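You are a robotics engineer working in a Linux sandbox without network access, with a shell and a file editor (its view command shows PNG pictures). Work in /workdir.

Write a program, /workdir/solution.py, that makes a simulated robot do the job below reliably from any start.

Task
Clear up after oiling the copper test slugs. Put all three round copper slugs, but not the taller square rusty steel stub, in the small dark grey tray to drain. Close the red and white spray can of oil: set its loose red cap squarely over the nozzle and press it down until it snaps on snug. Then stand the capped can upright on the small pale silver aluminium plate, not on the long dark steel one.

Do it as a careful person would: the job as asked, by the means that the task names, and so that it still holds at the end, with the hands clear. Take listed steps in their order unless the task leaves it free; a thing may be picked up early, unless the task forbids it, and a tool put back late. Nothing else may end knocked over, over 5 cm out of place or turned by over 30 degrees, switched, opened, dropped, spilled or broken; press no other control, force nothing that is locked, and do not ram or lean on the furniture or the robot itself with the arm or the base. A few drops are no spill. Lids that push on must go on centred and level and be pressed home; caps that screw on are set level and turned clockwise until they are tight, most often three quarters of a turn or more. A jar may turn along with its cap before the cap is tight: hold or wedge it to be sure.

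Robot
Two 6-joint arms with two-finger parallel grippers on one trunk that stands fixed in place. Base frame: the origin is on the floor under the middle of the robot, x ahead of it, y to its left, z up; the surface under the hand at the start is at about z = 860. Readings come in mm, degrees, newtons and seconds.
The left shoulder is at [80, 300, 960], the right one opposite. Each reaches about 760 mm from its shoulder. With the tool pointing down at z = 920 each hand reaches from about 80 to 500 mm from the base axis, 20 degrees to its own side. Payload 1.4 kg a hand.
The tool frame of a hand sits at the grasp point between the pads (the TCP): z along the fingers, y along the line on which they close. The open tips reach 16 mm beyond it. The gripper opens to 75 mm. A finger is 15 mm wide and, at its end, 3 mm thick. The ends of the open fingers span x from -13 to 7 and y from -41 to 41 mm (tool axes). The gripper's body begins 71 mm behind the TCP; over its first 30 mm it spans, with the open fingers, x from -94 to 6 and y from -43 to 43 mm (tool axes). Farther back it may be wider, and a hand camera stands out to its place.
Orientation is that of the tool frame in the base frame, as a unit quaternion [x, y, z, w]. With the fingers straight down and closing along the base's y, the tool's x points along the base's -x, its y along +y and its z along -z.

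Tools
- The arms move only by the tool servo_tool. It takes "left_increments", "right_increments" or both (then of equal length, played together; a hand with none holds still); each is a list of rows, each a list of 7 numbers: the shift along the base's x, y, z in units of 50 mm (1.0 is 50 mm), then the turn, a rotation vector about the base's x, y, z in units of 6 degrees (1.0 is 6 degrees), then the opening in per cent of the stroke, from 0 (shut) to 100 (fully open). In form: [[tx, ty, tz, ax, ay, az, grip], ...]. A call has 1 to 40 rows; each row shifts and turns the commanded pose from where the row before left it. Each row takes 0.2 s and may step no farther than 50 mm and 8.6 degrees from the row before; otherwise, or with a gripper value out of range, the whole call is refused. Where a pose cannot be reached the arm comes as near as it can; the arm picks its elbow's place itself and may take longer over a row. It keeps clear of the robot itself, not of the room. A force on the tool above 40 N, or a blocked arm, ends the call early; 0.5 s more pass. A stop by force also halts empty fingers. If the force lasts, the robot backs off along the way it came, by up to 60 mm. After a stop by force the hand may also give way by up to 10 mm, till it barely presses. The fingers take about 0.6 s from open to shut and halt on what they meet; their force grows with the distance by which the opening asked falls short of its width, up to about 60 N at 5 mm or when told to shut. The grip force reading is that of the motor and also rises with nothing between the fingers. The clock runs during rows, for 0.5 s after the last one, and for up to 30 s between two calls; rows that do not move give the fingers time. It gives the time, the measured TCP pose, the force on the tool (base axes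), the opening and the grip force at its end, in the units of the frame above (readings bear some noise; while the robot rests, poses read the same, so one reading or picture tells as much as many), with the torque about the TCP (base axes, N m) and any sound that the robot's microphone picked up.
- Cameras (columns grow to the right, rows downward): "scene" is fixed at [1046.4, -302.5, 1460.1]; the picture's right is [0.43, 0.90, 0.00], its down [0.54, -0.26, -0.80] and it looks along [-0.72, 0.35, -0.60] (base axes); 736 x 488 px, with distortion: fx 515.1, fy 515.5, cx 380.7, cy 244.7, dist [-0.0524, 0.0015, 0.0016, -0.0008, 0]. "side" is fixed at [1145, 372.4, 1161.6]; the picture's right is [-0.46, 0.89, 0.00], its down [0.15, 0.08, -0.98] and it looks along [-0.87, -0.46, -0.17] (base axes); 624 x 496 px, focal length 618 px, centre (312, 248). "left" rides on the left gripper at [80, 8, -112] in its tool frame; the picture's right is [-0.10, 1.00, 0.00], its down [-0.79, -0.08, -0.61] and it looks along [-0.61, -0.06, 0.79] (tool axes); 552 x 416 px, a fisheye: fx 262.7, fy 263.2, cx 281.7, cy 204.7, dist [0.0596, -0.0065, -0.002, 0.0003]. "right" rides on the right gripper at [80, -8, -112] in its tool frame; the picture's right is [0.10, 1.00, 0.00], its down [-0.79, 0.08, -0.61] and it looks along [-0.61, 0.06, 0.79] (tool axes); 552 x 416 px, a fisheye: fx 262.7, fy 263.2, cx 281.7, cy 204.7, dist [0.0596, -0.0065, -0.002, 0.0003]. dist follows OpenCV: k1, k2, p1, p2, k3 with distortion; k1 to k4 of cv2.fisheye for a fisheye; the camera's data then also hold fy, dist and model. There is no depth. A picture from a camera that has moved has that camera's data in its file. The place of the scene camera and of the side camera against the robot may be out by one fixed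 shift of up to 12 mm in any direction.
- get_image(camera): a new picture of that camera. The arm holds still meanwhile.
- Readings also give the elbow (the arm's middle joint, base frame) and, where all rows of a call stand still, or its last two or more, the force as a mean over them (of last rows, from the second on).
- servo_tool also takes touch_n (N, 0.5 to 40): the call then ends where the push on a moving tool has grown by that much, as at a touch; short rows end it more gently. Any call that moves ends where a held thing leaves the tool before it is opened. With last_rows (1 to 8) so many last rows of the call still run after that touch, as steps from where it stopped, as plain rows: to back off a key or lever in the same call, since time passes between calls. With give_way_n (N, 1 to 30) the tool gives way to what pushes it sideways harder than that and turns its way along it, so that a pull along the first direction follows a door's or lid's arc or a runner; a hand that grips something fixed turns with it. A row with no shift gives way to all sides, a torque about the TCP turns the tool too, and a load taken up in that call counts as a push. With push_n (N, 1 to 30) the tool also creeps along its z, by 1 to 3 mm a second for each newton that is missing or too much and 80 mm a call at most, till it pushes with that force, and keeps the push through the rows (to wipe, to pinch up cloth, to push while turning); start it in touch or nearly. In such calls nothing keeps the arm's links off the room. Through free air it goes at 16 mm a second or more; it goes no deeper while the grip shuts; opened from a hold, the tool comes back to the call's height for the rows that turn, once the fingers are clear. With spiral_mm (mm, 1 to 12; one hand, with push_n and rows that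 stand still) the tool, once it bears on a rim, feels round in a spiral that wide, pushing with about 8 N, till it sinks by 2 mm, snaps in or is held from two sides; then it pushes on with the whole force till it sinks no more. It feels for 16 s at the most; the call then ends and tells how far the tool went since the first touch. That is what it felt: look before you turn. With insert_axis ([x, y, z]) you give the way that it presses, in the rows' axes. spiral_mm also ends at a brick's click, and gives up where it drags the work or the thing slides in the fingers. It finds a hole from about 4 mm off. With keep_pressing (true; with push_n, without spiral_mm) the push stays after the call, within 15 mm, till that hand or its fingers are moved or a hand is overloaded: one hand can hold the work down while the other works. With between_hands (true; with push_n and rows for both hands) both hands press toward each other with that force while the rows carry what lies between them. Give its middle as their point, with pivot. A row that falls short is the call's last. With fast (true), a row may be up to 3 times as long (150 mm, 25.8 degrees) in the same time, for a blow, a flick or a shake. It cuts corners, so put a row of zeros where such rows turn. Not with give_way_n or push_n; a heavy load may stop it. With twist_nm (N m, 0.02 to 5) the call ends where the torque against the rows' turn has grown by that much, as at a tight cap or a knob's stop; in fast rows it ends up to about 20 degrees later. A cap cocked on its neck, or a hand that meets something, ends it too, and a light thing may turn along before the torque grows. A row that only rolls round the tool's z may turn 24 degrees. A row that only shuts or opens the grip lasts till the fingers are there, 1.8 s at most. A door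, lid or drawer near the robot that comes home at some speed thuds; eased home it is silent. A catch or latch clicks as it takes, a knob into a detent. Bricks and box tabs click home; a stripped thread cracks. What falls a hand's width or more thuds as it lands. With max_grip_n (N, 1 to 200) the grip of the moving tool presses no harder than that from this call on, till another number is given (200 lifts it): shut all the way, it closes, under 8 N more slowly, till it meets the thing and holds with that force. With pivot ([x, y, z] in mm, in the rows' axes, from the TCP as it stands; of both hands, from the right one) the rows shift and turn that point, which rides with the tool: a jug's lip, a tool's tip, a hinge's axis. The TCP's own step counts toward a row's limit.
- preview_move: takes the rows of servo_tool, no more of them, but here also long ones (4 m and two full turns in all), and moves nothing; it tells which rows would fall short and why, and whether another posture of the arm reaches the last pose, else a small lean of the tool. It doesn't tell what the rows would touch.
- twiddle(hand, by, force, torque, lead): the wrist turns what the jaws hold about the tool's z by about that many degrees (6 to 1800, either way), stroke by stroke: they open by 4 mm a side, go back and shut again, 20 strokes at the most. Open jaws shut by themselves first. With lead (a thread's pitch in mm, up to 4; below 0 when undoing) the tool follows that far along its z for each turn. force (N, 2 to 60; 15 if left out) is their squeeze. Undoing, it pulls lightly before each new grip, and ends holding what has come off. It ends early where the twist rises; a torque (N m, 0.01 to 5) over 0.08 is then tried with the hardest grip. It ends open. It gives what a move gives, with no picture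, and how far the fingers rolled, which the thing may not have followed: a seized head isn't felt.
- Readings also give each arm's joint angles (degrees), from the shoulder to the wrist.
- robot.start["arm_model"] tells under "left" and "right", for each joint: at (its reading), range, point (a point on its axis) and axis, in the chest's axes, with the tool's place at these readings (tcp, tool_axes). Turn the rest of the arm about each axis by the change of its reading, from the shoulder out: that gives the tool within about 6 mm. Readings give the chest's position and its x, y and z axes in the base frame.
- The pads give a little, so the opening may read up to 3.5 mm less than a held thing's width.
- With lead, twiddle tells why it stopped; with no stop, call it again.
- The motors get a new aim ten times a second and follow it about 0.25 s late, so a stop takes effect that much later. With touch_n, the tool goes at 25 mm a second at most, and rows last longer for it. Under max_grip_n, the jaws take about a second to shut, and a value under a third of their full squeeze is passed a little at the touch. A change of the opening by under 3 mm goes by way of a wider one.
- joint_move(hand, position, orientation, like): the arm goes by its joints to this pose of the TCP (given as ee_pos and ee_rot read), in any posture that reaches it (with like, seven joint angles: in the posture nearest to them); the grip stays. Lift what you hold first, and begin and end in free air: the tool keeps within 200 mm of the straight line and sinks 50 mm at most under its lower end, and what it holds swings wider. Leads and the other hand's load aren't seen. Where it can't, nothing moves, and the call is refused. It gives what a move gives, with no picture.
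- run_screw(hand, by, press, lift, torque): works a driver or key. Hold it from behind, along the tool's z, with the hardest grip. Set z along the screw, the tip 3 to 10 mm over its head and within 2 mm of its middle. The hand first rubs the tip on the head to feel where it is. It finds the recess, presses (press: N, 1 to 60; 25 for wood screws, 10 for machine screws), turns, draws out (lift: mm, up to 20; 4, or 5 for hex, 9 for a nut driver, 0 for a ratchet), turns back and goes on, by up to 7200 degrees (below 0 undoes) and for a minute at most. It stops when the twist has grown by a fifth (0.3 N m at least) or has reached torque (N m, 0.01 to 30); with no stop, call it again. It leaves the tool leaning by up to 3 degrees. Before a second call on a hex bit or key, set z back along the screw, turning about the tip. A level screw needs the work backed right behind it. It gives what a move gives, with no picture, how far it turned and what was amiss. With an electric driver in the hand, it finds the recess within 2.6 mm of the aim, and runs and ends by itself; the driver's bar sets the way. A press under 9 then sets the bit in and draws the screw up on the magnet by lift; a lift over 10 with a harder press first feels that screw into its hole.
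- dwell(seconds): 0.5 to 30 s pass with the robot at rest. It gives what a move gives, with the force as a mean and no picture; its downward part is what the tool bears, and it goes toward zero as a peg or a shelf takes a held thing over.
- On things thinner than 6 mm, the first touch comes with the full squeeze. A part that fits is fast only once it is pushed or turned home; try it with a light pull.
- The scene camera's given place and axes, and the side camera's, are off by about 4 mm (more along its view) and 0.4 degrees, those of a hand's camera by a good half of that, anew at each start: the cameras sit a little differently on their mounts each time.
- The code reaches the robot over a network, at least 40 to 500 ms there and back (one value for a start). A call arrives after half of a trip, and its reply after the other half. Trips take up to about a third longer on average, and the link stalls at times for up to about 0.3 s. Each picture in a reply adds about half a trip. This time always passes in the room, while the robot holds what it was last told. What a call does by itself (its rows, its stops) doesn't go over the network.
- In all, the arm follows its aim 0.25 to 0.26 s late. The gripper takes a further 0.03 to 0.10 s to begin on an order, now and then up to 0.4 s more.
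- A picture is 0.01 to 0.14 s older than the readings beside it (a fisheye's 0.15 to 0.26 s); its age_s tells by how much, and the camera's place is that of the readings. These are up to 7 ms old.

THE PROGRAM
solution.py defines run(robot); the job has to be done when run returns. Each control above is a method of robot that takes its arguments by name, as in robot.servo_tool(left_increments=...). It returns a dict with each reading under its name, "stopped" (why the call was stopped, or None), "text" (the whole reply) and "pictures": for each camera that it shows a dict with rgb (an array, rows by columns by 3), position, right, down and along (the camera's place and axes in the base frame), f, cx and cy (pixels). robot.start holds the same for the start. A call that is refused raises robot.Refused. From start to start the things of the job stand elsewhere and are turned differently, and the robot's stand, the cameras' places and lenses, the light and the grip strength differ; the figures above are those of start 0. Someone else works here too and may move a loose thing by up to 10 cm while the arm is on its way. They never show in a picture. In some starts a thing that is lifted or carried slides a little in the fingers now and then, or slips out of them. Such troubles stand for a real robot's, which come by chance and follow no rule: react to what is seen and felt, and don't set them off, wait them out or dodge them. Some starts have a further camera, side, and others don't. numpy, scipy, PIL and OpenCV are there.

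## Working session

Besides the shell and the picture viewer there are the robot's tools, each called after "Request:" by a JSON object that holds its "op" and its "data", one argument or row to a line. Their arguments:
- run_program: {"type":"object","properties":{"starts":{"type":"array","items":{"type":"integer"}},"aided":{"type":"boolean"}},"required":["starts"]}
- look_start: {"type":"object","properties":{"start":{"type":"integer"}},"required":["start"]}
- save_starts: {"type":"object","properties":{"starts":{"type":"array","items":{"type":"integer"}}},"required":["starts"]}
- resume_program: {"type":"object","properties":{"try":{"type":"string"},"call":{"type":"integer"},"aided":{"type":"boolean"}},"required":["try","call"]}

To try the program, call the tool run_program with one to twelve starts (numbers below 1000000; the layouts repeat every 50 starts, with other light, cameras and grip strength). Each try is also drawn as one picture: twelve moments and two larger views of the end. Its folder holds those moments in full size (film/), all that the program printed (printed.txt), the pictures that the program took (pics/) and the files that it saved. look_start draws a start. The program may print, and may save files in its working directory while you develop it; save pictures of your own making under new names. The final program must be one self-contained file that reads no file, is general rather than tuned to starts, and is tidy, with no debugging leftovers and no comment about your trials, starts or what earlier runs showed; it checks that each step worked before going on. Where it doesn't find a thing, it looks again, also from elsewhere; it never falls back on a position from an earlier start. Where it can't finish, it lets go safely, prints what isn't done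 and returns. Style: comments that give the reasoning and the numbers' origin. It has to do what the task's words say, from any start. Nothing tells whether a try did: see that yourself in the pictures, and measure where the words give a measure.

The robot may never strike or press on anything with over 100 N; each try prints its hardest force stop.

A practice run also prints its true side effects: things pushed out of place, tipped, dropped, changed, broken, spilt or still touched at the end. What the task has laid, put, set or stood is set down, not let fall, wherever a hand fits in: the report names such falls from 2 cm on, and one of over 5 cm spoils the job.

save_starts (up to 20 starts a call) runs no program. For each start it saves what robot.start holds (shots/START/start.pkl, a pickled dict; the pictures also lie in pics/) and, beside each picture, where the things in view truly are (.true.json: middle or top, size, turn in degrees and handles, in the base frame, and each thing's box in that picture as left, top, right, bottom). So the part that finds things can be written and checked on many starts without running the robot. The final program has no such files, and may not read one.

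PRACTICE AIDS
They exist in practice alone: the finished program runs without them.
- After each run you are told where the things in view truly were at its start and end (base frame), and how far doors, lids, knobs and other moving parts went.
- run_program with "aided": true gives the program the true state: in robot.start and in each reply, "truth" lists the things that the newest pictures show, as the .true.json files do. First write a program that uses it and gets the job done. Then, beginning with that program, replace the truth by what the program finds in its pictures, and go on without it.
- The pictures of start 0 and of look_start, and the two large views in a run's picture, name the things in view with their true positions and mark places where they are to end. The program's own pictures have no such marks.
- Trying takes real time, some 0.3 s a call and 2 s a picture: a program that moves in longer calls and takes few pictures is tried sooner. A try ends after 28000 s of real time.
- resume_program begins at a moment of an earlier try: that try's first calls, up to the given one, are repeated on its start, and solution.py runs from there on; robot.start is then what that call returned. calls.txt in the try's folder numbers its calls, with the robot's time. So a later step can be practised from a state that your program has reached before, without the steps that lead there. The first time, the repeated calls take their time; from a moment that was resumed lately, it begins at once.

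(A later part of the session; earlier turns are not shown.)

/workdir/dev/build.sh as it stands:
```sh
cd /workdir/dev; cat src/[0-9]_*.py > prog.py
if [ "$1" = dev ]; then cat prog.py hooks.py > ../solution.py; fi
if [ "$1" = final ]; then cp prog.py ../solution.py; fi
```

```bash
cd /workdir/dev; cat src/5_planner.py
```

```text
# ---------------------------------------------------------------- planning

# How each thing is held: the TCP's height over its foot, the leans to choose from (best first)
# and the point from which the hand comes in (ahead, left, up).  The finger tips end 17 mm below
# the TCP.  Beyond 55 degrees the hand camera would touch the bench; under 65 degrees the
# gripper's body would touch the top of the can.
Style = namedtuple("Style", "height leans approach")
LOW_LEANS, HIGH_LEANS = [30, 38, 20, 45, 50, 55], [70, 65, 75, 80]
STYLES = {SMALL_SLUG: Style(24, LOW_LEANS, [-15, 0, 40]),
          TALL_SLUG: Style(46, [38, 30, 45, 52, 22, 60], [-15, 0, 45]),
          CAP: Style(27, LOW_LEANS, [-15, 0, 52]),
          CAN: Style(100, HIGH_LEANS, [-70, 0, 15]), CAPPED_CAN: Style(105, HIGH_LEANS, [-70, 0, 15])}
LYING_HEIGHT = 22.0  # of the TCP, for a slug that has fallen over
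PICK_SPARE, RELEASE_SPARE = 7.0, 4.5  # room between each open jaw and the thing
AMPLE_GAP, IMPOSSIBLE = 18.0, -1000.0
HARDEST_PUSH = 20.0  # the cap snaps at about 12 N; at 24 N the arm lags so far that it stops
LIFT, CARRY_ROOM = 25.0, 16.0
EASY, DETOUR_COST, BLOCKED = 10.0, 12.0, 1e5

# Where a thing may go: points under its middle, a bonus for each, the point from which it
# comes in (ahead, left, up), what it is put on, and the hardest downward push needed there.
Goals = namedtuple("Goals", "points bonus hover support push")
Move = namedtuple("Move", "score thing arm grasp width find_goals", defaults=[None] * 4)
Route = namedtuple("Route", "cost poses room")


def offset(poses, way):
    """The tool poses shifted by a way that is given along their heading, leftward and upward."""
    return shift(about(Z, heading_of(poses))[..., :3, :3] @ np.asarray(way, float)) @ poses


def approach(poses, thing):
    """Where the open hand comes from to a grasp, and where it withdraws to."""
    return offset(poses, STYLES[thing.shape].approach)


def jaw_opening(width, spare):
    return min(width + 2 * spare, FULL_OPENING)


def ways_to_take(thing):
    """(width between the jaws, the hand's headings).  A slug that has fallen over is taken by
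    its sides or by its ends; what stands can be taken from any heading."""
    if not thing.lying:
        return [(thing.shape.width, None)]
    along = bearing(thing.pose[:3, 2]) + np.array([0, 180])
    return [(thing.shape.width, along), (thing.shape.height, along + 90)]


def lenient(gap):
    """The fingers may brush the tray or a slug in it, by up to 6 mm, if nothing else will do:
    they come down with a push of a few newtons only."""
    return np.maximum(gap, (gap + 6) / 4)


def worth(gap):
    """The score of a gap: no better beyond an ample one, and much worse in the last 2 mm."""
    return np.minimum(gap, AMPLE_GAP) - 6 * np.clip(2 - gap, 0, 3)


class Planner:
    def __init__(self, scene):
        self.scene = scene
        self.free_ground = None
        self.failed = []  # moves that came to nothing

    def mark_ground(self):
        """Between the things of the job, and before them up to the edge, the bench is free of
        other clutter.  That holds for where they stood at first."""
        scene = self.scene
        if self.free_ground is None:
            points = np.array([thing.middle[:2] for thing in scene.standing() if thing is not scene.stub])
            front = [[scene.edge + 12, y] for y in (points[:, 1].min() - 250, points[:, 1].max() + 250)]
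            self.free_ground = cv2.convexHull(np.float32([*points, *front]))

    def depth_in_ground(self, point):
        if self.free_ground is None:
            return 0.0
        return cv2.pointPolygonTest(self.free_ground, (float(point[0]), float(point[1])), True)

    def room(self, arm, poses, opening, own=None, support=None, load=np.zeros((0, 3))):
        """For each pose, the least room that the arm has, with a load of points in the tool frame.

        The fingers are placed by sight; the rest of the arm is 5 mm less sure.
        """
        fingers, finger_radii = arm.finger_spheres(poses, opening)
        fingers = np.concatenate([fingers, apply(poses, load)], -2)
        finger_radii = np.r_[finger_radii, np.zeros(len(load))]
        others, other_radii = arm.other_spheres(poses)
        room = [(others[..., 2] - BENCH - other_radii).min(-1) - 5]
        for thing in self.scene.standing():
            if thing is not own:
                room.append((thing.distance(others) - other_radii).min(-1) - 5)
                if thing is not support:
                    gaps = (thing.distance(fingers) - finger_radii).min(-1)
                    room.append(lenient(gaps) if self.scene.tray.covers(thing.middle, 0) else gaps)
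        return np.min(room, 0)

    def rate(self, arm, thing, holds, goals, opening, headings=None):
        """For each hold and goal point: the score and the tool pose of the best heading.

        A hold is the tool's pose from the point under the thing's middle, at heading 0.
        """
        points = np.reshape(goals.points, (-1, 1, 3))
        radial = bearing(points - arm.base)
        if headings is None:
            headings = radial + [-45, -30, -18, -8, 0, 8, 18, 30, 45]
        poses = shift(points) @ about(Z, headings + 0 * radial) @ holds[:, None, None]
        above = offset(poses, goals.hover)
        gaps = np.minimum.reduce([arm.slack(above), arm.sag_left(above, thing.shape.weight),
                                  arm.slack(poses, -goals.push)])
        for stage in (poses, approach(poses, thing)):
            gaps = np.minimum(gaps, arm.slack(stage))
            good = gaps > 0
            gaps[good] = np.minimum(gaps[good],
                                    self.room(arm, stage[good], opening, thing, goals.support))
        # Other things being equal, the wrist is best straight.
        scores = worth(gaps) - 0.05 * angle_between(headings, radial)
        scores = np.where(gaps > 0, scores, IMPOSSIBLE)
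        best = np.argmax(scores, -1)[..., None]
        return (np.take_along_axis(scores, best, -1)[..., 0],
                np.take_along_axis(poses, best[..., None, None], 2)[:, :, 0])

    # ---- where things may go

    def room_for(self, thing, points):
        reach = norm(thing.shape.half[1:]) if thing.lying else thing.shape.radius
        return np.min([other.distance(points + 2 * Z) - reach
                       for other in self.scene.standing() if other is not thing], 0)

    def tray_spots(self, slug):
        """Spots in the tray, each with a bonus for the room that it leaves for the later slugs."""
        scene = self.scene
        spots = grid(np.linspace(-52, 52, 13), np.linspace(-32, 32, 8), [TRAY_FLOOR])
        points = apply(scene.tray.pose, spots)
        room = self.room_for(slug, points)
        points, room = points[room > 4], room[room > 4]
        # It arrives 20 mm above the wall.
        goals = Goals(points, 0.5 * np.minimum(room, 12), [-12, 0, TRAY.height + 18], None, 3)
        later = [other for other in scene.slugs
                 if other is not slug and not scene.tray.covers(other.middle, 0)]
        if not later or not len(points):
            return goals
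        # The tall slug is held above the others' tops and needs the least room: it comes last.
        eases = [self.ease(other, slug, goals) for other in later[::-1]]
        ease = eases[0]
        if len(later) == 2:
            ease = np.minimum(ease, np.minimum(eases[1][:, :, None], eases[1][:, None, :]).max(0))
        return goals._replace(bonus=goals.bonus + 1.5 * (np.clip(ease.max(0), -25, 14) - 14))

    def ease(self, slug, earlier, goals):
        """[b, a]: the room for putting a slug on spot b once the earlier one stands on spot a."""
        style, points, eases = STYLES[slug.shape], goals.points, []
        holds = tool_pose(style.height * Z, 0, style.leans[1::2])
        opening = jaw_opening(slug.shape.width, RELEASE_SPARE)
        for arm in self.scene.arms:
            scores, poses = self.rate(arm, slug, holds, goals, opening)
            best = np.argmax(scores, 0), np.arange(len(points))
            fingers, radii = arm.finger_spheres(poses[best], opening)
            gaps = (earlier.shape.distance(fingers[:, None] - points[:, None]) - radii).min(-1)
            eases.append(np.minimum(worth(lenient(gaps)), scores[best][:, None]))
        # A slug is set down to within about 5 mm, which is counted double here.
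        apart = norm(points - points[:, None], axis=2) - slug.shape.radius - earlier.shape.radius
        return np.minimum(np.max(eases, 0), worth(2 * apart - 4))

    def can_top(self, cap):
        # It arrives 14 mm above the nozzle.
        can = self.scene.can
        return Goals(np.array([place(can.pose) + CAP_SEAT * Z]), 0,
                     [0, 0, CAN.height - CAP_SEAT + 14], can, HARDEST_PUSH)

    def plate_spots(self, can):
        offsets = grid([-20, 0, 20], [-6, 0, 6], [0])
        points = apply(self.scene.plate.pose, offsets + PLATE.height * Z)
        return Goals(points, -0.5 * norm(offsets, axis=1), [0, 0, 21], self.scene.plate, 3)

    def bench_spots(self, thing, near=None, spacing=15):
        """Free spots on the bench: best clear of the edge, far from other things, and near the
        given point."""
        low = [self.scene.edge + 14 + thing.shape.radius, WORK_LOW[1]]
        points = grid(*(np.arange(a, b, spacing) for a, b in zip(low, WORK_HIGH)), [BENCH])
        depths = np.array([self.depth_in_ground(point) for point in points])
        room = self.room_for(thing, points)
        usable = (depths > thing.shape.radius) & (room > 15) & ~self.scene.tray.covers(points, 0)
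        bonus = 0.1 * np.minimum(depths, 50) + 0.06 * np.minimum(room, 100) - 6
        if near is not None:
            bonus -= norm(points - near, axis=1)
        return Goals(points[usable], bonus[usable], [0, 0, LIFT], None, 3)

    # ---- choosing grasps and ways

    def grasps(self, thing):
        """For each arm and way to take the thing: the arm, the width between the jaws, and for
        each lean the hold and the score and pose of the best grasp."""
        style = STYLES[thing.shape]
        holds = tool_pose((LYING_HEIGHT if thing.lying else style.height) * Z, 0, style.leans)
        here = Goals(thing.middle - thing.rest_height * Z, 0, LIFT * Z, None, 0)
        for arm, (width, headings) in itertools.product(self.scene.arms, ways_to_take(thing)):
            opening = jaw_opening(width, PICK_SPARE)
            yield arm, width, holds, *self.rate(arm, thing, holds, here, opening, headings)

    def direct_move(self, thing, goals):
        """The best grasp with which one hand takes a thing to one of the goals."""
        best = Move(IMPOSSIBLE, thing)
        for arm, width, holds, picks, grasps in self.grasps(thing):
            usable = picks[:, 0] > IMPOSSIBLE
            if not usable.any() or not len(goals.points):
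                continue
            puts, poses = self.rate(arm, thing, holds[usable], goals,
                                    jaw_opening(width, RELEASE_SPARE))
            # A lean that has failed gives way to another.
            costs = 0.6 * np.arange(len(holds)) + 4 * sum(
                np.isclose(tilt_of(holds), tilt_of(move.grasp))
                for move in self.failed if move.arm is arm and move.thing is thing)
            # The tightest place counts most; the sum breaks ties.
            scores = (np.minimum(picks[usable], puts) + 0.3 * (picks[usable] + puts)
                      - costs[usable, None] + goals.bonus)
            for hold in np.argsort(-scores.max(1))[:3]:
                point = np.argmax(scores[hold])
                if scores[hold, point] > max(best.score, IMPOSSIBLE / 2):
                    grasp, end = grasps[usable][hold, 0], offset(poses[hold, point], goals.hover)
                    there = self.route(arm, arm.rest, approach(grasp, thing),
                                       jaw_opening(width, PICK_SPARE))
                    onward = self.route(arm, shift(LIFT * Z) @ grasp, end, width,
                                        thing, inv(grasp) @ thing.pose)
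                    score = scores[hold, point] - there.cost / 200 - onward.cost / 60
                    if score > best.score:
                        best = Move(score, thing, arm, grasp, width)
        return best

    def by_way_of_bench(self, thing, onward):
        """The best move of a thing to a spot on the bench; onward() rates what can follow then."""
        best, start = Move(IMPOSSIBLE, thing), thing.pose
        spots = self.bench_spots(thing, spacing=45)
        for point, bonus in zip(spots.points, spots.bonus):
            move = self.direct_move(thing, spots._replace(points=point[None], bonus=bonus))
            if move.score > max(best.score, IMPOSSIBLE / 2):
                thing.pose = shift((point - thing.middle) * [1, 1, 0]) @ start
                score = min(move.score - bonus, onward()) + bonus
                thing.pose = start
                if score > best.score:
                    best = move._replace(score=score, find_goals=partial(self.bench_spots, near=point))
        return best._replace(score=best.score - DETOUR_COST)

    def prospects(self, things, find_goals):
        """How well the easiest of the things can be moved, if none of them is barred.

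        Handing one over by way of the bench is no easier than its best pick and its best placing.
        """
        scores, barred = [], 0
        for thing in things:
            goals, pick, put = find_goals(thing), IMPOSSIBLE, IMPOSSIBLE
            for arm, width, holds, picks, _ in self.grasps(thing):
                opening = jaw_opening(width, RELEASE_SPARE)
                puts = self.rate(arm, thing, holds[1::2], goals, opening)[0] + goals.bonus
                pick, put = picks.max(initial=pick), puts.max(initial=put)
            scores += [self.direct_move(thing, goals).score, min(pick, put) - DETOUR_COST]
            barred += pick < 0
        return max(scores) - 20 * barred

    def next_move(self, things, find_goals):
        """Move the easiest of the things.  If none is easy, see whether it helps to hand one
        over to the other arm by way of the bench, or to stand the can elsewhere first."""
        def best(*moves):
            return max(moves, key=lambda move: move.score - 4 * (move.thing.shape is TALL_SLUG))

        goals = {thing: find_goals(thing) for thing in things}
        move = best(*(self.direct_move(thing, goals[thing]) for thing in things))
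        move = move._replace(find_goals=find_goals)
        for thing in things:
            if move.score < EASY:
                move = best(move, self.by_way_of_bench(
                    thing, lambda: self.direct_move(thing, goals[thing]).score))
        if move.score < 0 and self.scene.can not in things:
            prospects = partial(self.prospects, things, find_goals)
            parking = self.by_way_of_bench(self.scene.can, prospects)
            if parking.score > prospects():
                move = best(move, parking)
        return move if move.score > IMPOSSIBLE / 2 else None

    def hold_of(self, arm):
        """The hold under which what the arm holds would rest flat."""
        thing = arm.held
        hold = shift(thing.rest_height * Z) @ thing.levelling @ shift(-thing.middle) @ arm.pose
        return about(Z, -heading_of(hold)) @ hold

    def placing(self, arm, goals, changes):
        """The best tool pose for putting what the arm holds on a goal, or None.

        Where the reach runs out, leaning the hand farther gains 3 mm a degree; where its camera
        would touch the bench, leaning it less gains 2 mm.  A slug or the can rocks back from
        such a tilt, but the cap has to go on level.  The more changes of mind there have been,
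        the more it counts to stay as the hand is.
        """
        best, present = (IMPOSSIBLE / 2, None), heading_of(arm.target)
        for tilt in [0] if goals.support is self.scene.can else [0, 3, 6, -4, -8, 10]:
            if tilt not in (0, 3, 6) and best[1] is not None:
                break
            for headings in [None, present[None]] if changes else [None]:
                hold = about(Y, [-tilt]) @ self.hold_of(arm)
                (scores,), (poses,) = self.rate(arm, arm.held, hold, goals, arm.release, headings)
                scores += (goals.bonus - 3 * abs(tilt)
                           - 0.03 * (1 + changes) * norm(place(poses) - place(arm.pose), axis=1)
                           - 0.15 * changes * angle_between(heading_of(poses), present))
                if scores.max(initial=-np.inf) > best[0]:
                    best = (scores.max(), poses[np.argmax(scores)])
        return best[1]

    def route(self, arm, start, goal, opening, thing=None, hold=None):
        """The best way to a goal: up, across and down.

        An arm reaches less far higher up, so it may draw back as it rises.  A thing that is
        carried stays low and over the bench, in case it slips; an empty hand keeps well clear.
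        """
        ample, climb, load = 35, 0.5, np.zeros((0, 3))
        if thing:
            ample, climb, load = CARRY_ROOM, 3.0, apply(hold, thing.shape.skin[::5])
        low, routes = min(start[2, 3], goal[2, 3]), []
        aside = np.cross(place(goal) - place(start), Z)
        aside /= norm(aside) + 1e-9
        for height, slope, detour in itertools.product(np.arange(low, max(low + 1, 1140), 20),
                                                       (0, 0.4, 0.8, 1.2), (0, -70, 70, -140, 140)):
            rises = [max(height - pose[2, 3], 0) for pose in (start, goal)]
            ends = [offset(pose, [-slope * rise, 0, rise]) for pose, rise in zip((start, goal), rises)]
            via = shift(detour * aside) @ moved(ends[0], difference(*ends) / 2)
            cost = climb * (height - low) + abs(detour) + 0.3 * slope * sum(rises)
            if detour and (thing or height < 1000):
                cost += 10 * max(-self.depth_in_ground(place(via)), 0)
            routes.append((cost, [start, ends[0], via, ends[1], goal]))
        best = Route(np.inf, None, None)
        for cost, waypoints in sorted(routes, key=lambda route: route[0]):
            if cost >= best.cost:
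                break
            steps = [difference(a, b) for a, b in zip(waypoints, waypoints[1:])]
            shares = [np.linspace(0, 1, int(norm(step) / 15) + 1, endpoint=False) for step in steps]
            poses = np.concatenate([moved(pose, np.outer(share, step))
                                    for pose, step, share in zip(waypoints, steps, shares)] + [[goal]])
            room = self.room(arm, poses, opening, own=thing, load=load)
            # The joints need no margin for errors of sight: 8 degrees are ample for them.
            gaps = np.minimum(room, arm.slack(poses) * ample / 16)
            # The ends may be tight already; that is no fault of the way.
            wanted = np.minimum.reduce([np.full(len(poses), ample)] + [
                gaps[i] + 0.2 * norm(place(poses) - place(poses[i]), axis=1) for i in (0, -1)])
            cost += np.sum(np.maximum(wanted - gaps, 0) ** 2) * 60 / ample
            cost += BLOCKED * (gaps.min() < min(gaps[0], gaps[-1], 2) - 2)
            if cost < best.cost:
                best = Route(cost, poses, room)
        return best


    def lowered(self, arm, route):
        """The way of a slug, made to rise no sooner than it has to: the higher it is when
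        it slips, the farther it rolls."""
        thing, heights = arm.held, route.poses[:, 2, 3]
        trials = np.repeat(route.poses[None], 8, 0)
        trials[..., 2, 3] = np.linspace(heights, min(heights[0], heights[-1]), 8)
        room = partial(self.room, arm, opening=arm.opening, own=thing,
                       load=apply(thing.local, thing.shape.skin[::5]))
        gaps = np.minimum(room(trials), arm.slack(trials))
        clear = np.cumprod(gaps >= np.minimum(gaps[0], CARRY_ROOM), 0).sum(0)
        needed = trials[clear - 1, np.arange(len(heights)), 2, 3]
        needed[[0, -1]] = heights[[0, -1]]
        # The arm cuts corners, so it climbs gently and is up 12 mm early.
        way = np.r_[0, np.cumsum(norm(np.diff(place(route.poses)[:, :2], axis=0), axis=1))]
        ramps = needed - 0.8 * np.maximum(np.abs(way - way[:, None]) - 12, 0)
        poses = shift(np.outer(np.minimum(ramps.max(1) - heights, 0), Z)) @ route.poses
        return route._replace(poses=poses, room=room(poses))
```

```bash
cd /workdir/dev; cat src/6_job.py; cat hooks.py; cat t_fake.py
```

```text
# ---------------------------------------------------------------- the job

# Further places and headings from which the left hand (mirrored: the right) overlooks the bench.
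LOOKOUTS = [([400, 130, 1120], -5), ([400, 390, 1110], -25)]
Step = namedtuple("Step", "undone things support find_goals")


class Replan(Setback):
    """Something is not as planned, but the estimates are up to date."""


class Job:
    def __init__(self, robot):
        self.scene = Scene(robot)
        self.planner = Planner(self.scene)
        self.arms = self.scene.arms

    # ---- getting about and looking

    def begin(self):
        """The hands may start round or beside a thing: straight up, then back and up."""
        for arm in self.arms:
            raised = shift(70 * Z) @ arm.pose
            back = tool_pose([arm.rest[0, 3] - 20, raised[1, 3], 1060], 0, 25)
            arm.go([raised], speed=120)
            arm.go([back, arm.rest], speed=300)

    def travel(self, arm, goal):
        """Go to a goal, with a halt for a look before the arm comes nearer to anything than it
        is sure of its own place."""
        thing = arm.held
        if norm(place(goal) - place(arm.target)) > 60:
            arm.came_from = arm.target
        for halts_left in range(5, -1, -1):
            route = self.planner.route(arm, arm.target, goal, arm.opening, thing, thing and thing.local)
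            if route.cost >= BLOCKED and goal is not arm.rest:
                raise Setback(f"the {arm.name} arm has no clear way")
            if thing in self.scene.slugs:
                route = self.planner.lowered(arm, route)
            doubt = arm.doubt(route.poses)
            unsure = (route.room < doubt) & (doubt > 6)
            if thing is self.scene.can:
                # If it slides down in the jaws, it drags on the bench and shoves what lies
                # there.  So it is looked at just before it gets over such a thing, and after.
                feet = place(route.poses @ thing.local) * [1, 1, 0] + BENCH * Z
                gaps = self.planner.room_for(thing, feet)
                for least in (8, -20):
                    unsure |= (gaps < least) & (gaps[0] > least + 16)
            halt = max(np.argmax(unsure), 1) if unsure.any() and halts_left else None
            arm.go(route.poses[:halt], speed=140 if thing else 300)
            if halt is None:
                return
            if goal is arm.rest:
                self.scene.look(arm)
            else:
                self.look(arm)

    def rest(self, arm):
        if norm(place(arm.target) - place(arm.rest)) < 40:
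            return
        # An arm that has reached round the can has to go back the way it came.
        if self.planner.route(arm, arm.target, arm.rest, arm.opening).cost >= BLOCKED:
            with suppress(Setback):
                self.travel(arm, arm.came_from)
        self.travel(arm, arm.rest)

    def look(self, arm, needed=None, trusted=None):
        """Look, and break off if a thing has been moved, or if one that matters has gone."""
        before = [(thing, thing.middle, thing.doubted) for thing in self.scene.standing()]
        self.scene.look(arm)
        for thing, _, doubted in before:
            matters = thing is needed or not (doubted or arm.held or thing is trusted)
            if thing.doubted and matters:
                raise Setback(f"the {thing.name} is not to be seen where it was")
        for thing, middle, _ in before:
            if norm(thing.middle - middle) > 15:
                raise Replan(f"the {thing.name} has been moved")

    def survey(self):
        """Find every thing; for one that is missing, look again from elsewhere."""
        for arm in self.arms:
            self.rest(arm)
        self.scene.survey()
        for (point, heading), arm in itertools.product(LOOKOUTS, self.arms):
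            if self.missing():
                arm.go([tool_pose(np.multiply(point, [1, arm.side, 1]), heading * arm.side, 40)], speed=300)
                self.scene.survey()
                arm.go([arm.rest], speed=300)

    def missing(self):
        return [thing for thing in self.scene.things if not thing.known or thing.doubted]

    def settle(self, arm, aim, tolerance, tries=3, **things):
        """Go to aim() and look, until the hand is there to within the tolerance, level."""
        for _ in range(tries):
            arm.go([aim()], speed=80)
            arm.centre()
            self.look(arm, **things)
            miss = norm((place(aim()) - place(arm.pose))[:2])
            if miss < tolerance:
                return
        if miss > 3 * tolerance:
            raise Replan(f"the {arm.name} hand stays {miss:.0f} mm off its aim")

    # ---- picking up and setting down

    def pick(self, move):
        arm, thing = move.arm, move.thing
        for other in self.arms:
            if other is not arm:
                self.rest(other)
        planned_at = thing.middle

        def grasp():  # it follows the thing as the estimate of its place improves
            return shift(thing.middle - planned_at) @ move.grasp

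        opening = jaw_opening(move.width, PICK_SPARE)
        arm.set_opening(opening)
        self.travel(arm, approach(grasp(), thing))
        self.settle(arm, lambda: approach(grasp(), thing), 2.0, needed=thing)
        if min(arm.slack(grasp()), arm.sag_left(grasp(), thing.shape.weight)) < -2:
            raise Replan(f"the {thing.name} lies farther off than it seemed")
        # Friction leaves a sinking hand about 4 mm high.  Between the fingers the thing is in
        # deep shadow, so there the jaws are the better judge of it.
        self.settle(arm, lambda: shift(-3 * Z) @ grasp(), 3.0, tries=2, trusted=thing)
        arm.set_opening(0)
        width = arm.opening
        if abs(width - move.width) > 5:  # the pads give by up to 3.5 mm
            arm.set_opening(opening)
            arm.go([approach(arm.target, thing)], speed=80)
            raise Setback(f"the jaws closed to {width:.0f} mm, not on the {thing.name}")
        self.scene.attach(thing, arm)
        arm.release = jaw_opening(move.width, RELEASE_SPARE)
        arm.go([arm.target], push=thing.shape.weight, rest=0)
        arm.go([shift(LIFT * Z) @ arm.target], speed=80)
        self.look(arm)

    def deliver(self, arm, find_goals):
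        """Bring what the arm holds over a goal, until a look finds it there, and put it on."""
        thing = arm.held
        for changes in range(5):
            goals = find_goals(thing)
            pose = self.planner.placing(arm, goals, changes)
            if pose is None:
                raise Setback(f"the {thing.name} can't be put in its place with this hold")
            step = difference(arm.target, offset(pose, goals.hover))
            if norm(step[:3]) < 20 and norm(step[3:]) < 12:
                if goals.support is self.scene.can:
                    return self.put_cap_on(arm, heading_of(pose), goals.hover[2])
                return self.set_down(arm, pose, goals.hover)
            self.travel(arm, offset(pose, goals.hover))
            self.look(arm, goals.support)
        raise Setback(f"the place for the {thing.name} keeps changing")

    def set_down(self, arm, pose, hover):
        thing = arm.held
        arm.go([offset(pose, hover)], speed=80)
        arm.go([shift(height * Z) @ pose for height in (min(hover[2], 35), 12)], speed=60)
        arm.centre(1.5)
        arm.go([pose], speed=40)
        self.let_go(arm)
        self.look(arm, thing)

    def let_go(self, arm):
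        """The height is unsure by some millimetres, so the thing is felt down: the push turns
        from bearing its weight to 2.5 N downward, and then to nothing."""
        thing = arm.held
        arm.go([arm.target], push=-2.5, rest=2)
        arm.go([arm.target], push=0)
        self.scene.detach(arm)
        arm.set_opening(arm.release)
        arm.go([approach(arm.target, thing)], speed=80)

    def put_cap_on(self, arm, heading, hover):
        scene, cap, can = self.scene, self.scene.cap, self.scene.can

        def aim(height):
            return (shift(place(can.pose) + (CAP_SEAT + height) * Z) @ about(Z, heading)
                    @ self.planner.hold_of(arm))

        for _ in range(3):
            self.settle(arm, lambda: aim(hover), 2.0, needed=can)
            arm.sounds = []
            try:
                # Here the rim is round the nozzle and the top of the dome, but still free.
                self.settle(arm, lambda: aim(14), 1.2, tries=4, needed=can)
                arm.go([aim(0)], push=-3, speed=25)
                for push in np.arange(6, HARDEST_PUSH + 1, 2):
                    if not arm.heard("snap"):
                        arm.go([arm.target], push=-push, rest=0)
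                arm.go([arm.target], push=0)
            except Setback:
                if not arm.heard("snap"):  # whatever follows must not drag the can along
                    arm.go([shift((aim(hover) - arm.target)[2, 3] * Z) @ arm.target], push=0, speed=60)
                    raise
            if arm.heard("snap"):
                scene.things.remove(cap)
                can.shape, arm.held = CAPPED_CAN, None
                arm.set_opening(FULL_OPENING)
                arm.go([approach(arm.target, cap)], speed=80)
                return self.look(arm, can)
            print("The cap did not snap on; lifting it to try again.")
        arm.go([aim(hover)], speed=60)
        raise Setback("the cap does not snap on")

    def empty_hands(self):
        """Stand on the bench whatever a hand still holds; note what has slipped out."""
        for arm in self.arms:
            thing = arm.held
            if not thing:
                continue
            with suppress(Setback):  # after a slip the jaws may still be closing
                arm.set_opening(0)
            if arm.opening < 3:
                print(f"The {thing.name} has slipped out of the {arm.name} hand.")
                self.scene.detach(arm)
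                thing.doubted = True
                arm.go([offset(arm.target, [-15, 0, 30])], push=0, speed=80)
                continue
            # What hangs by a narrower part, such as the can by its valve, is not carried far.
            near, arm.held_width = thing.middle if arm.slipped else None, arm.opening
            self.scene.look(arm)
            find_goals = partial(self.planner.bench_spots, near=near)
            if self.scene.drop(thing) < 8 and tilt_of(thing.levelling) < 8:
                self.let_go(arm)  # it rests there already
            elif self.planner.placing(arm, find_goals(thing), 0) is None:
                self.lower(arm)
            else:
                arm.go([arm.target], push=thing.shape.weight)
                self.deliver(arm, find_goals)

    def lower(self, arm):
        """Where no way leads to a free spot, the thing goes straight down."""
        arm.go([shift(-self.scene.drop(arm.held) * Z) @ arm.target], speed=40)
        self.let_go(arm)

    # ---- the steps in their order

    def steps_left(self):
        scene, planner = self.scene, self.planner

        def rests_on(thing, support, margin):
            return (thing.known and support.known and not thing.doubted and not thing.holder
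                    and support.covers(thing.middle, margin))

        steps = []
        slugs = [slug for slug in scene.slugs if not rests_on(slug, scene.tray, 10)]
        if slugs:
            steps.append(Step(f"{len(slugs)} of the slugs not in the tray",
                              slugs, scene.tray, planner.tray_spots))
        if scene.cap in scene.things:
            steps.append(Step("the cap not on the can", [scene.cap], scene.can, planner.can_top))
        if not rests_on(scene.can, scene.plate, 30):
            steps.append(Step("the can not on the aluminium plate",
                              [scene.can], scene.plate, planner.plate_spots))
        return steps

    def next_step(self):
        """The first step left, or None.  A slug that can't be found doesn't hold up the rest;
        a can that can't be found might lie in the way of anything."""
        missing = self.missing()
        for step in self.steps_left():
            things = [thing for thing in step.things if thing not in missing]
            if things and step.support not in missing and self.scene.can not in missing:
                return step._replace(things=things)
            if step.support is not self.scene.tray:
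                break
        return None

    def work(self):
        """Move one thing after the other, until a survey shows that nothing more can be done."""
        move, missed = None, None  # what the last survey missed, as long as it holds good
        for _ in range(30):  # five moves do the job; the rest allows for detours and setbacks
            try:
                if move is None:
                    if missed != self.missing() or not self.next_step():
                        self.empty_hands()
                        self.survey()
                        missed = self.missing()
                    step = self.next_step()
                    if step is None:
                        return
                    self.planner.mark_ground()
                    move = self.planner.next_move(step.things, step.find_goals)
                    if move is None:
                        raise Setback(f"no hand has a clear way to move the {step.things[0].name}")
                    self.pick(move)
                self.deliver(move.arm, move.find_goals)
                move = None
            except Setback as trouble:
                print(f"Planning anew: {trouble}.")
                if not isinstance(trouble, Replan):
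                    missed = None
                if move and (missed is None or not move.arm.held):
                    self.planner.failed.append(move)
                    move = None

    def withdraw(self):
        with suppress(Setback):
            self.empty_hands()
        for arm in self.arms:
            if arm.held:
                self.lower(arm)
            self.rest(arm)


def run(robot):
    job = Job(robot)
    for stage in (job.begin, job.work, job.withdraw):
        try:
            stage()
        except (Setback, robot.Refused) as trouble:
            print(f"Broken off: {trouble}.")
    for thing in job.missing():
        print(f"The {thing.name} was not found.")
    left = [step.undone for step in job.steps_left()]
    print("Not done: " + "; ".join(left) + "." if left else "All done.")


# ================= development hooks (not part of the final program)
import pickle, time, sys, traceback
np.set_printoptions(precision=1, suppress=True, linewidth=200)
_N={'can':'penetrating oil can','cap':'lid','tall slug':'tall copper slug','tray':'offcut tray','stub':'rusty steel stub','plate':'aluminium coupon'}
_OUT=[]; _T={}; _LOG=open('log.txt','w'); _K=[0]; _CALLS=[]; _CLOCK=[0]
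def _log(*a): print(*a,file=_LOG,flush=True)
class _Spy:
    def __init__(s,r): s.r=r; s.start=r.start; s.Refused=r.Refused; s.note(r.start)
    def note(s,g):
        for t in g.get('truth',[]) or []: _T[t['name']]=t
        _CLOCK[0]=g.get('clock',_CLOCK[0]); return g
    def get_image(s,camera): g=s.note(s.r.get_image(camera=camera)); _CALLS.append(('image',camera,g)); return g
    def servo_tool(s,**k): g=s.note(s.r.servo_tool(**k)); _CALLS.append(('servo',k,g)); return g
def _err(t):
    ns=[_N[t.name]] if t.name in _N else ['medium copper slug','short copper slug']
    es=[t.middle-[0,0,7*(t.shape is CAPPED_CAN)]-_T[n]['centre'] for n in ns if n in _T]
    return min(es,key=norm) if es else np.zeros(3)
def _overlay(view,sc):
    im=view.rgb.copy()
    for t in sc.known():
        dp=view.depth_without(t)
        for o in view.outlines(t,60):
            uv=view.project(o.points)
            for p,v in zip(uv,view.visible(o.points,uv,dp)): cv2.circle(im,tuple(np.round(p.clip(-999,9999)*16).astype(int).tolist()),11,(0,255,0) if v else (0,0,255),-1,cv2.LINE_AA,4)
    return im
_upd=Scene.update
def _update(sc,views,everywhere):
    t0=time.process_time(); before={t:t.middle for t in sc.known()}; _upd(sc,views,everywhere); _K[0]+=1
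    _OUT.append(dict(c=len(_CALLS),things={t.name:(t.pose,t.shape is CAPPED_CAN,t.holder and t.holder.name) for t in sc.known()},arms={a.name:(a.pose,a.reading,a.opening,a.mount) for a in sc.arms},views=[(v.body.name,v.body.pose,v.mount) for v in views]))
    if len(_CALLS)>600: raise RuntimeError('too long')
    E={t:_err(t) for t in sc.known()}; mid=np.median([e for e in E.values()],0)*[1,1,0] if E else 0
    for v in views: sc.shade(v)
    _log('  L%d c%d t%.0f'%(_K[0],len(_CALLS),_CLOCK[0]),' '.join('%s%s:%.2f%s%s'%(t.name[:3],'?'*bool(t.doubted)+'*'*bool(t.holder),sc.check(t,views)[0],str((E[t]-mid).round(0).astype(int).tolist()).replace(' ','') if norm(E[t]-mid)>2.5 else '','>>%.0f'%norm(t.middle-before[t]) if t in before and norm(t.middle-before[t])>6 else '') for t in sc.known()),'%.1fs'%(time.process_time()-t0))
    for v in views:
        if v.body in sc.arms and not everywhere:
            a=v.body; _log('      at',place(a.pose),'lag',difference(a.target,a.pose),'err',difference(a.reading,a.pose),('held %s tilt %.1f'%(apply(inv(a.pose),a.held.middle[None])[0],tilt_of(a.held.pose))) if a.held else '')
    ims=[_overlay(v,sc) for v in views]; h=max(i.shape[0] for i in ims)
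    cv2.imwrite('L%03d.jpg'%_K[0],np.hstack([np.pad(i,((0,h-i.shape[0]),(0,0),(0,0))) for i in ims])[...,::-1])
Scene.update=_update
def _wrap(cls,name,fmt):
    f=getattr(cls,name)
    def g(*a,**k):
        t0=time.process_time(); r=f(*a,**k); _log(name,fmt(r,*a,**k),'%.1fs'%(time.process_time()-t0)); return r
    setattr(cls,name,g)
_wrap(Planner,'next_move',lambda m,*a:'%s %s score %.0f lean %.0f head %.0f relay %s'%(m.thing.name,m.arm.name,m.score,180-tilt_of(m.grasp),heading_of(m.grasp),getattr(m.find_goals,'keywords','')) if m else 'NONE')
_wrap(Arm,'set_opening',lambda r,a,w,**k:'%s %.0f -> %.1f force %.0f'%(a.name,w,a.opening,a.reply[a.name+'_finger_force']))
_note=Arm.note
def _n(a,reply):
    _note(a,reply)
    if reply.get('heard') or reply['stopped']: _log('  !! c%d'%len(_CALLS),reply.get('heard'),reply['stopped'],'push %.1f'%a.push,'opening',a.opening)
Arm.note=_n
_print=print
def print(*a,**k):
    _print(*a,**k)
    if 'file' not in k: _print('PRINT',*a,file=_LOG,flush=True)
_run=run
def run(robot):
    spy=_Spy(robot)
    try: _run(spy)
    except Exception: _log(traceback.format_exc()); raise
    finally:
        _log('END t%.0f'%_CLOCK[0],{n:(t['centre'],t.get('tilt')) for n,t in _T.items() if 'slug' in n or n in _N.values()})
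        pickle.dump(_OUT,open('dump.pkl','wb')); pickle.dump((robot.start,_CALLS),open('calls.pkl','wb'))
"""Kinematic stand-in: exercises the job logic, with perception replaced by the truth."""
import sys,time,io,contextlib
from common import *
import prog; from prog import *
from t_detect import NAMES
class Robot:
    class Refused(Exception): pass
    def __init__(s,n):
        s.start=load(n); s.r={k:v for k,v in s.start.items() if k!='pictures'}; T=truth(n); s.calls=0; s.rows=0; s.capped=False
        s.P={h:shift(s.r[h+'_ee_pos'])@turn(Rotation.from_quat(s.r[h+'_ee_rot']).as_rotvec(degrees=True)) for h in('left','right')}
        s.T={k:shift([*T[v]['centre'][:2],860])@about(Z,T[v].get('yaw') or 0) for k,v in {**NAMES,'first small slug':'medium copper slug','second small slug':'short copper slug'}.items()}
        s.held={}; s.cmd=dict(s.P)
    def servo_tool(s,**k):
        s.calls+=1; s.r=dict(s.r,stopped=None,heard=None,text='')
        for h in s.P:
            rows=k.get(h+'_increments')
            if not rows: continue
            assert len(rows)<=40
            for r in rows:
                r=np.array(r); assert norm(r[:3])<=1 and norm(r[3:6])*6<=8.6 and 0<=r[6]<=100; s.rows+=1
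                s.cmd[h]=moved(s.cmd[h],np.r_[r[:3]*50,r[3:6]*6])
            a=next(a for a in s.job.arms if a.name==h); s.P[h]=s.last_aim
            if h in s.held: s.T[s.held[h][0]]=s.P[h]@s.held[h][1]
            w=r[6]*.75
            if h in s.held and w>s.held[h][2]: del s.held[h]
            if w==0 and h not in s.held:
                for t in s.job.scene.things:
                    if t.shape.radius and t.at(s.T[t.name]).distance(place(s.P[h]))<0: s.held[h]=(t.name,inv(s.P[h])@s.T[t.name],2*t.shape.radius)
            if h in s.held:
                w=s.held[h][2]
                if s.held[h][0]=='cap' and s.last_push<-11: s.r['heard']='snap'
            s.r.update({h+'_ee_pos':place(s.P[h]),h+'_ee_rot':Rotation.from_matrix(s.P[h][:3,:3]).as_quat(),h+'_opening':w})
        return s.r
def go(n):
    rb=Robot(n); job=rb.job=Job(rb); sc=job.scene; t0=time.time(); looks=[0]
    g=Arm.go
    def go_(a,poses,speed=150.,push=None,rest=1):
        rb.last_aim=a.to_reading(np.reshape(poses,(-1,4,4)))[-1]; rb.last_push=a.push if push is None else push; g(a,poses,speed,push,rest)
    def look(*a):
        looks[0]+=1
        for t in sc.things: t.pose=rb.T[t.name]; t.doubted=False
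        sc.edge=sc.edge or sc.cap.middle[0]-78
    Arm.go=go_; sc.look=sc.survey=look
    o=Arm.set_opening
    def so(a,w,**k): rb.last_aim=a.reading; o(a,w,**k)
    Arm.set_opening=so
    out=io.StringIO()
    try:
        with contextlib.redirect_stdout(out): job.begin(); job.work()
    finally: Arm.go=g; Arm.set_opening=o
    return n,[x[0] for x in job.steps_left()],rb.calls,'%.0fs robot'%(rb.rows*.2+rb.calls*.5),looks[0],'%.0fs'%(time.time()-t0),out.getvalue()[:300]
if __name__=='__main__':
    from multiprocessing import Pool
    for r in Pool(2).imap(go,eval(sys.argv[1])): print(r)
```

```bash
cd /workdir/dev; sed -n 20,50p src/4_scene.py; export OMP_NUM_THREADS=1 OPENBLAS_NUM_THREADS=1; sh build.sh; time python t_fake.py "[0,1,4,13]"
```

```text
    """Estimates of the hands, the fixed cameras and the things, with their joint covariance."""

    def __init__(self, robot):
        self.robot, self.random = robot, np.random.default_rng(0)
        self.arms = [Arm(robot, "left"), Arm(robot, "right")]
        self.cameras = {name: Body(name, camera_pose(picture))
                        for name, picture in robot.start["pictures"].items()
                        if name not in ("left", "right")}
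        self.slugs = [Thing("tall slug", TALL_SLUG), Thing("first small slug", SMALL_SLUG),
                      Thing("second small slug", SMALL_SLUG)]
        self.cap, self.can, self.stub = Thing("cap", CAP), Thing("can", CAN), Thing("stub", STUB)
        self.tray, self.plate = Thing("tray", TRAY), Thing("plate", PLATE)
        # The most striking come first, so that they mask the others in a search.
        self.things = [self.can, self.cap, *self.slugs, self.tray, self.stub, self.plate]
        self.edge = None  # x of the bench's front edge
        bodies = [*self.arms, *self.cameras.values(), *self.things]
        self.slot = {body.name: slice(6 * i, 6 * i + 6) for i, body in enumerate(bodies)}
        self.covariance = np.zeros((6 * len(bodies),) * 2)
        # The errors that the task states for the hands and for the fixed cameras.
        for arm in self.arms:
            self.loosen(arm, [5, 5, 5, 3, 3, 3])
        for camera in self.cameras.values():
            self.loosen(camera, [6, 6, 6, 0.35, 0.35, 0.35])
        # The cap leaves the jaws only 4 mm a side, so a hand camera's sideways error counts.
        for arm in self.arms:
            view = View(robot.start["pictures"][arm.name], arm, arm.mount)
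            arm.mount = shift(-view.finger_offset(arm) * Y) @ arm.mount

    def loosen(self, body, spread, anew=False):
        slot = self.slot[body.name]
        if anew:
(0, [], 115, '164s robot', 61, '9s', '')
(1, [], 164, '233s robot', 96, '20s', '')
(4, [], 200, '282s robot', 112, '78s', '')
(13, [], 179, '265s robot', 101, '104s', '')
real	2m4.682s
user	3m27.509s
sys	0m1.065s
```

```bash
cd /workdir/dev; sh build.sh dev; cp prog.py prog_020.py
```

```text
(no output)
```

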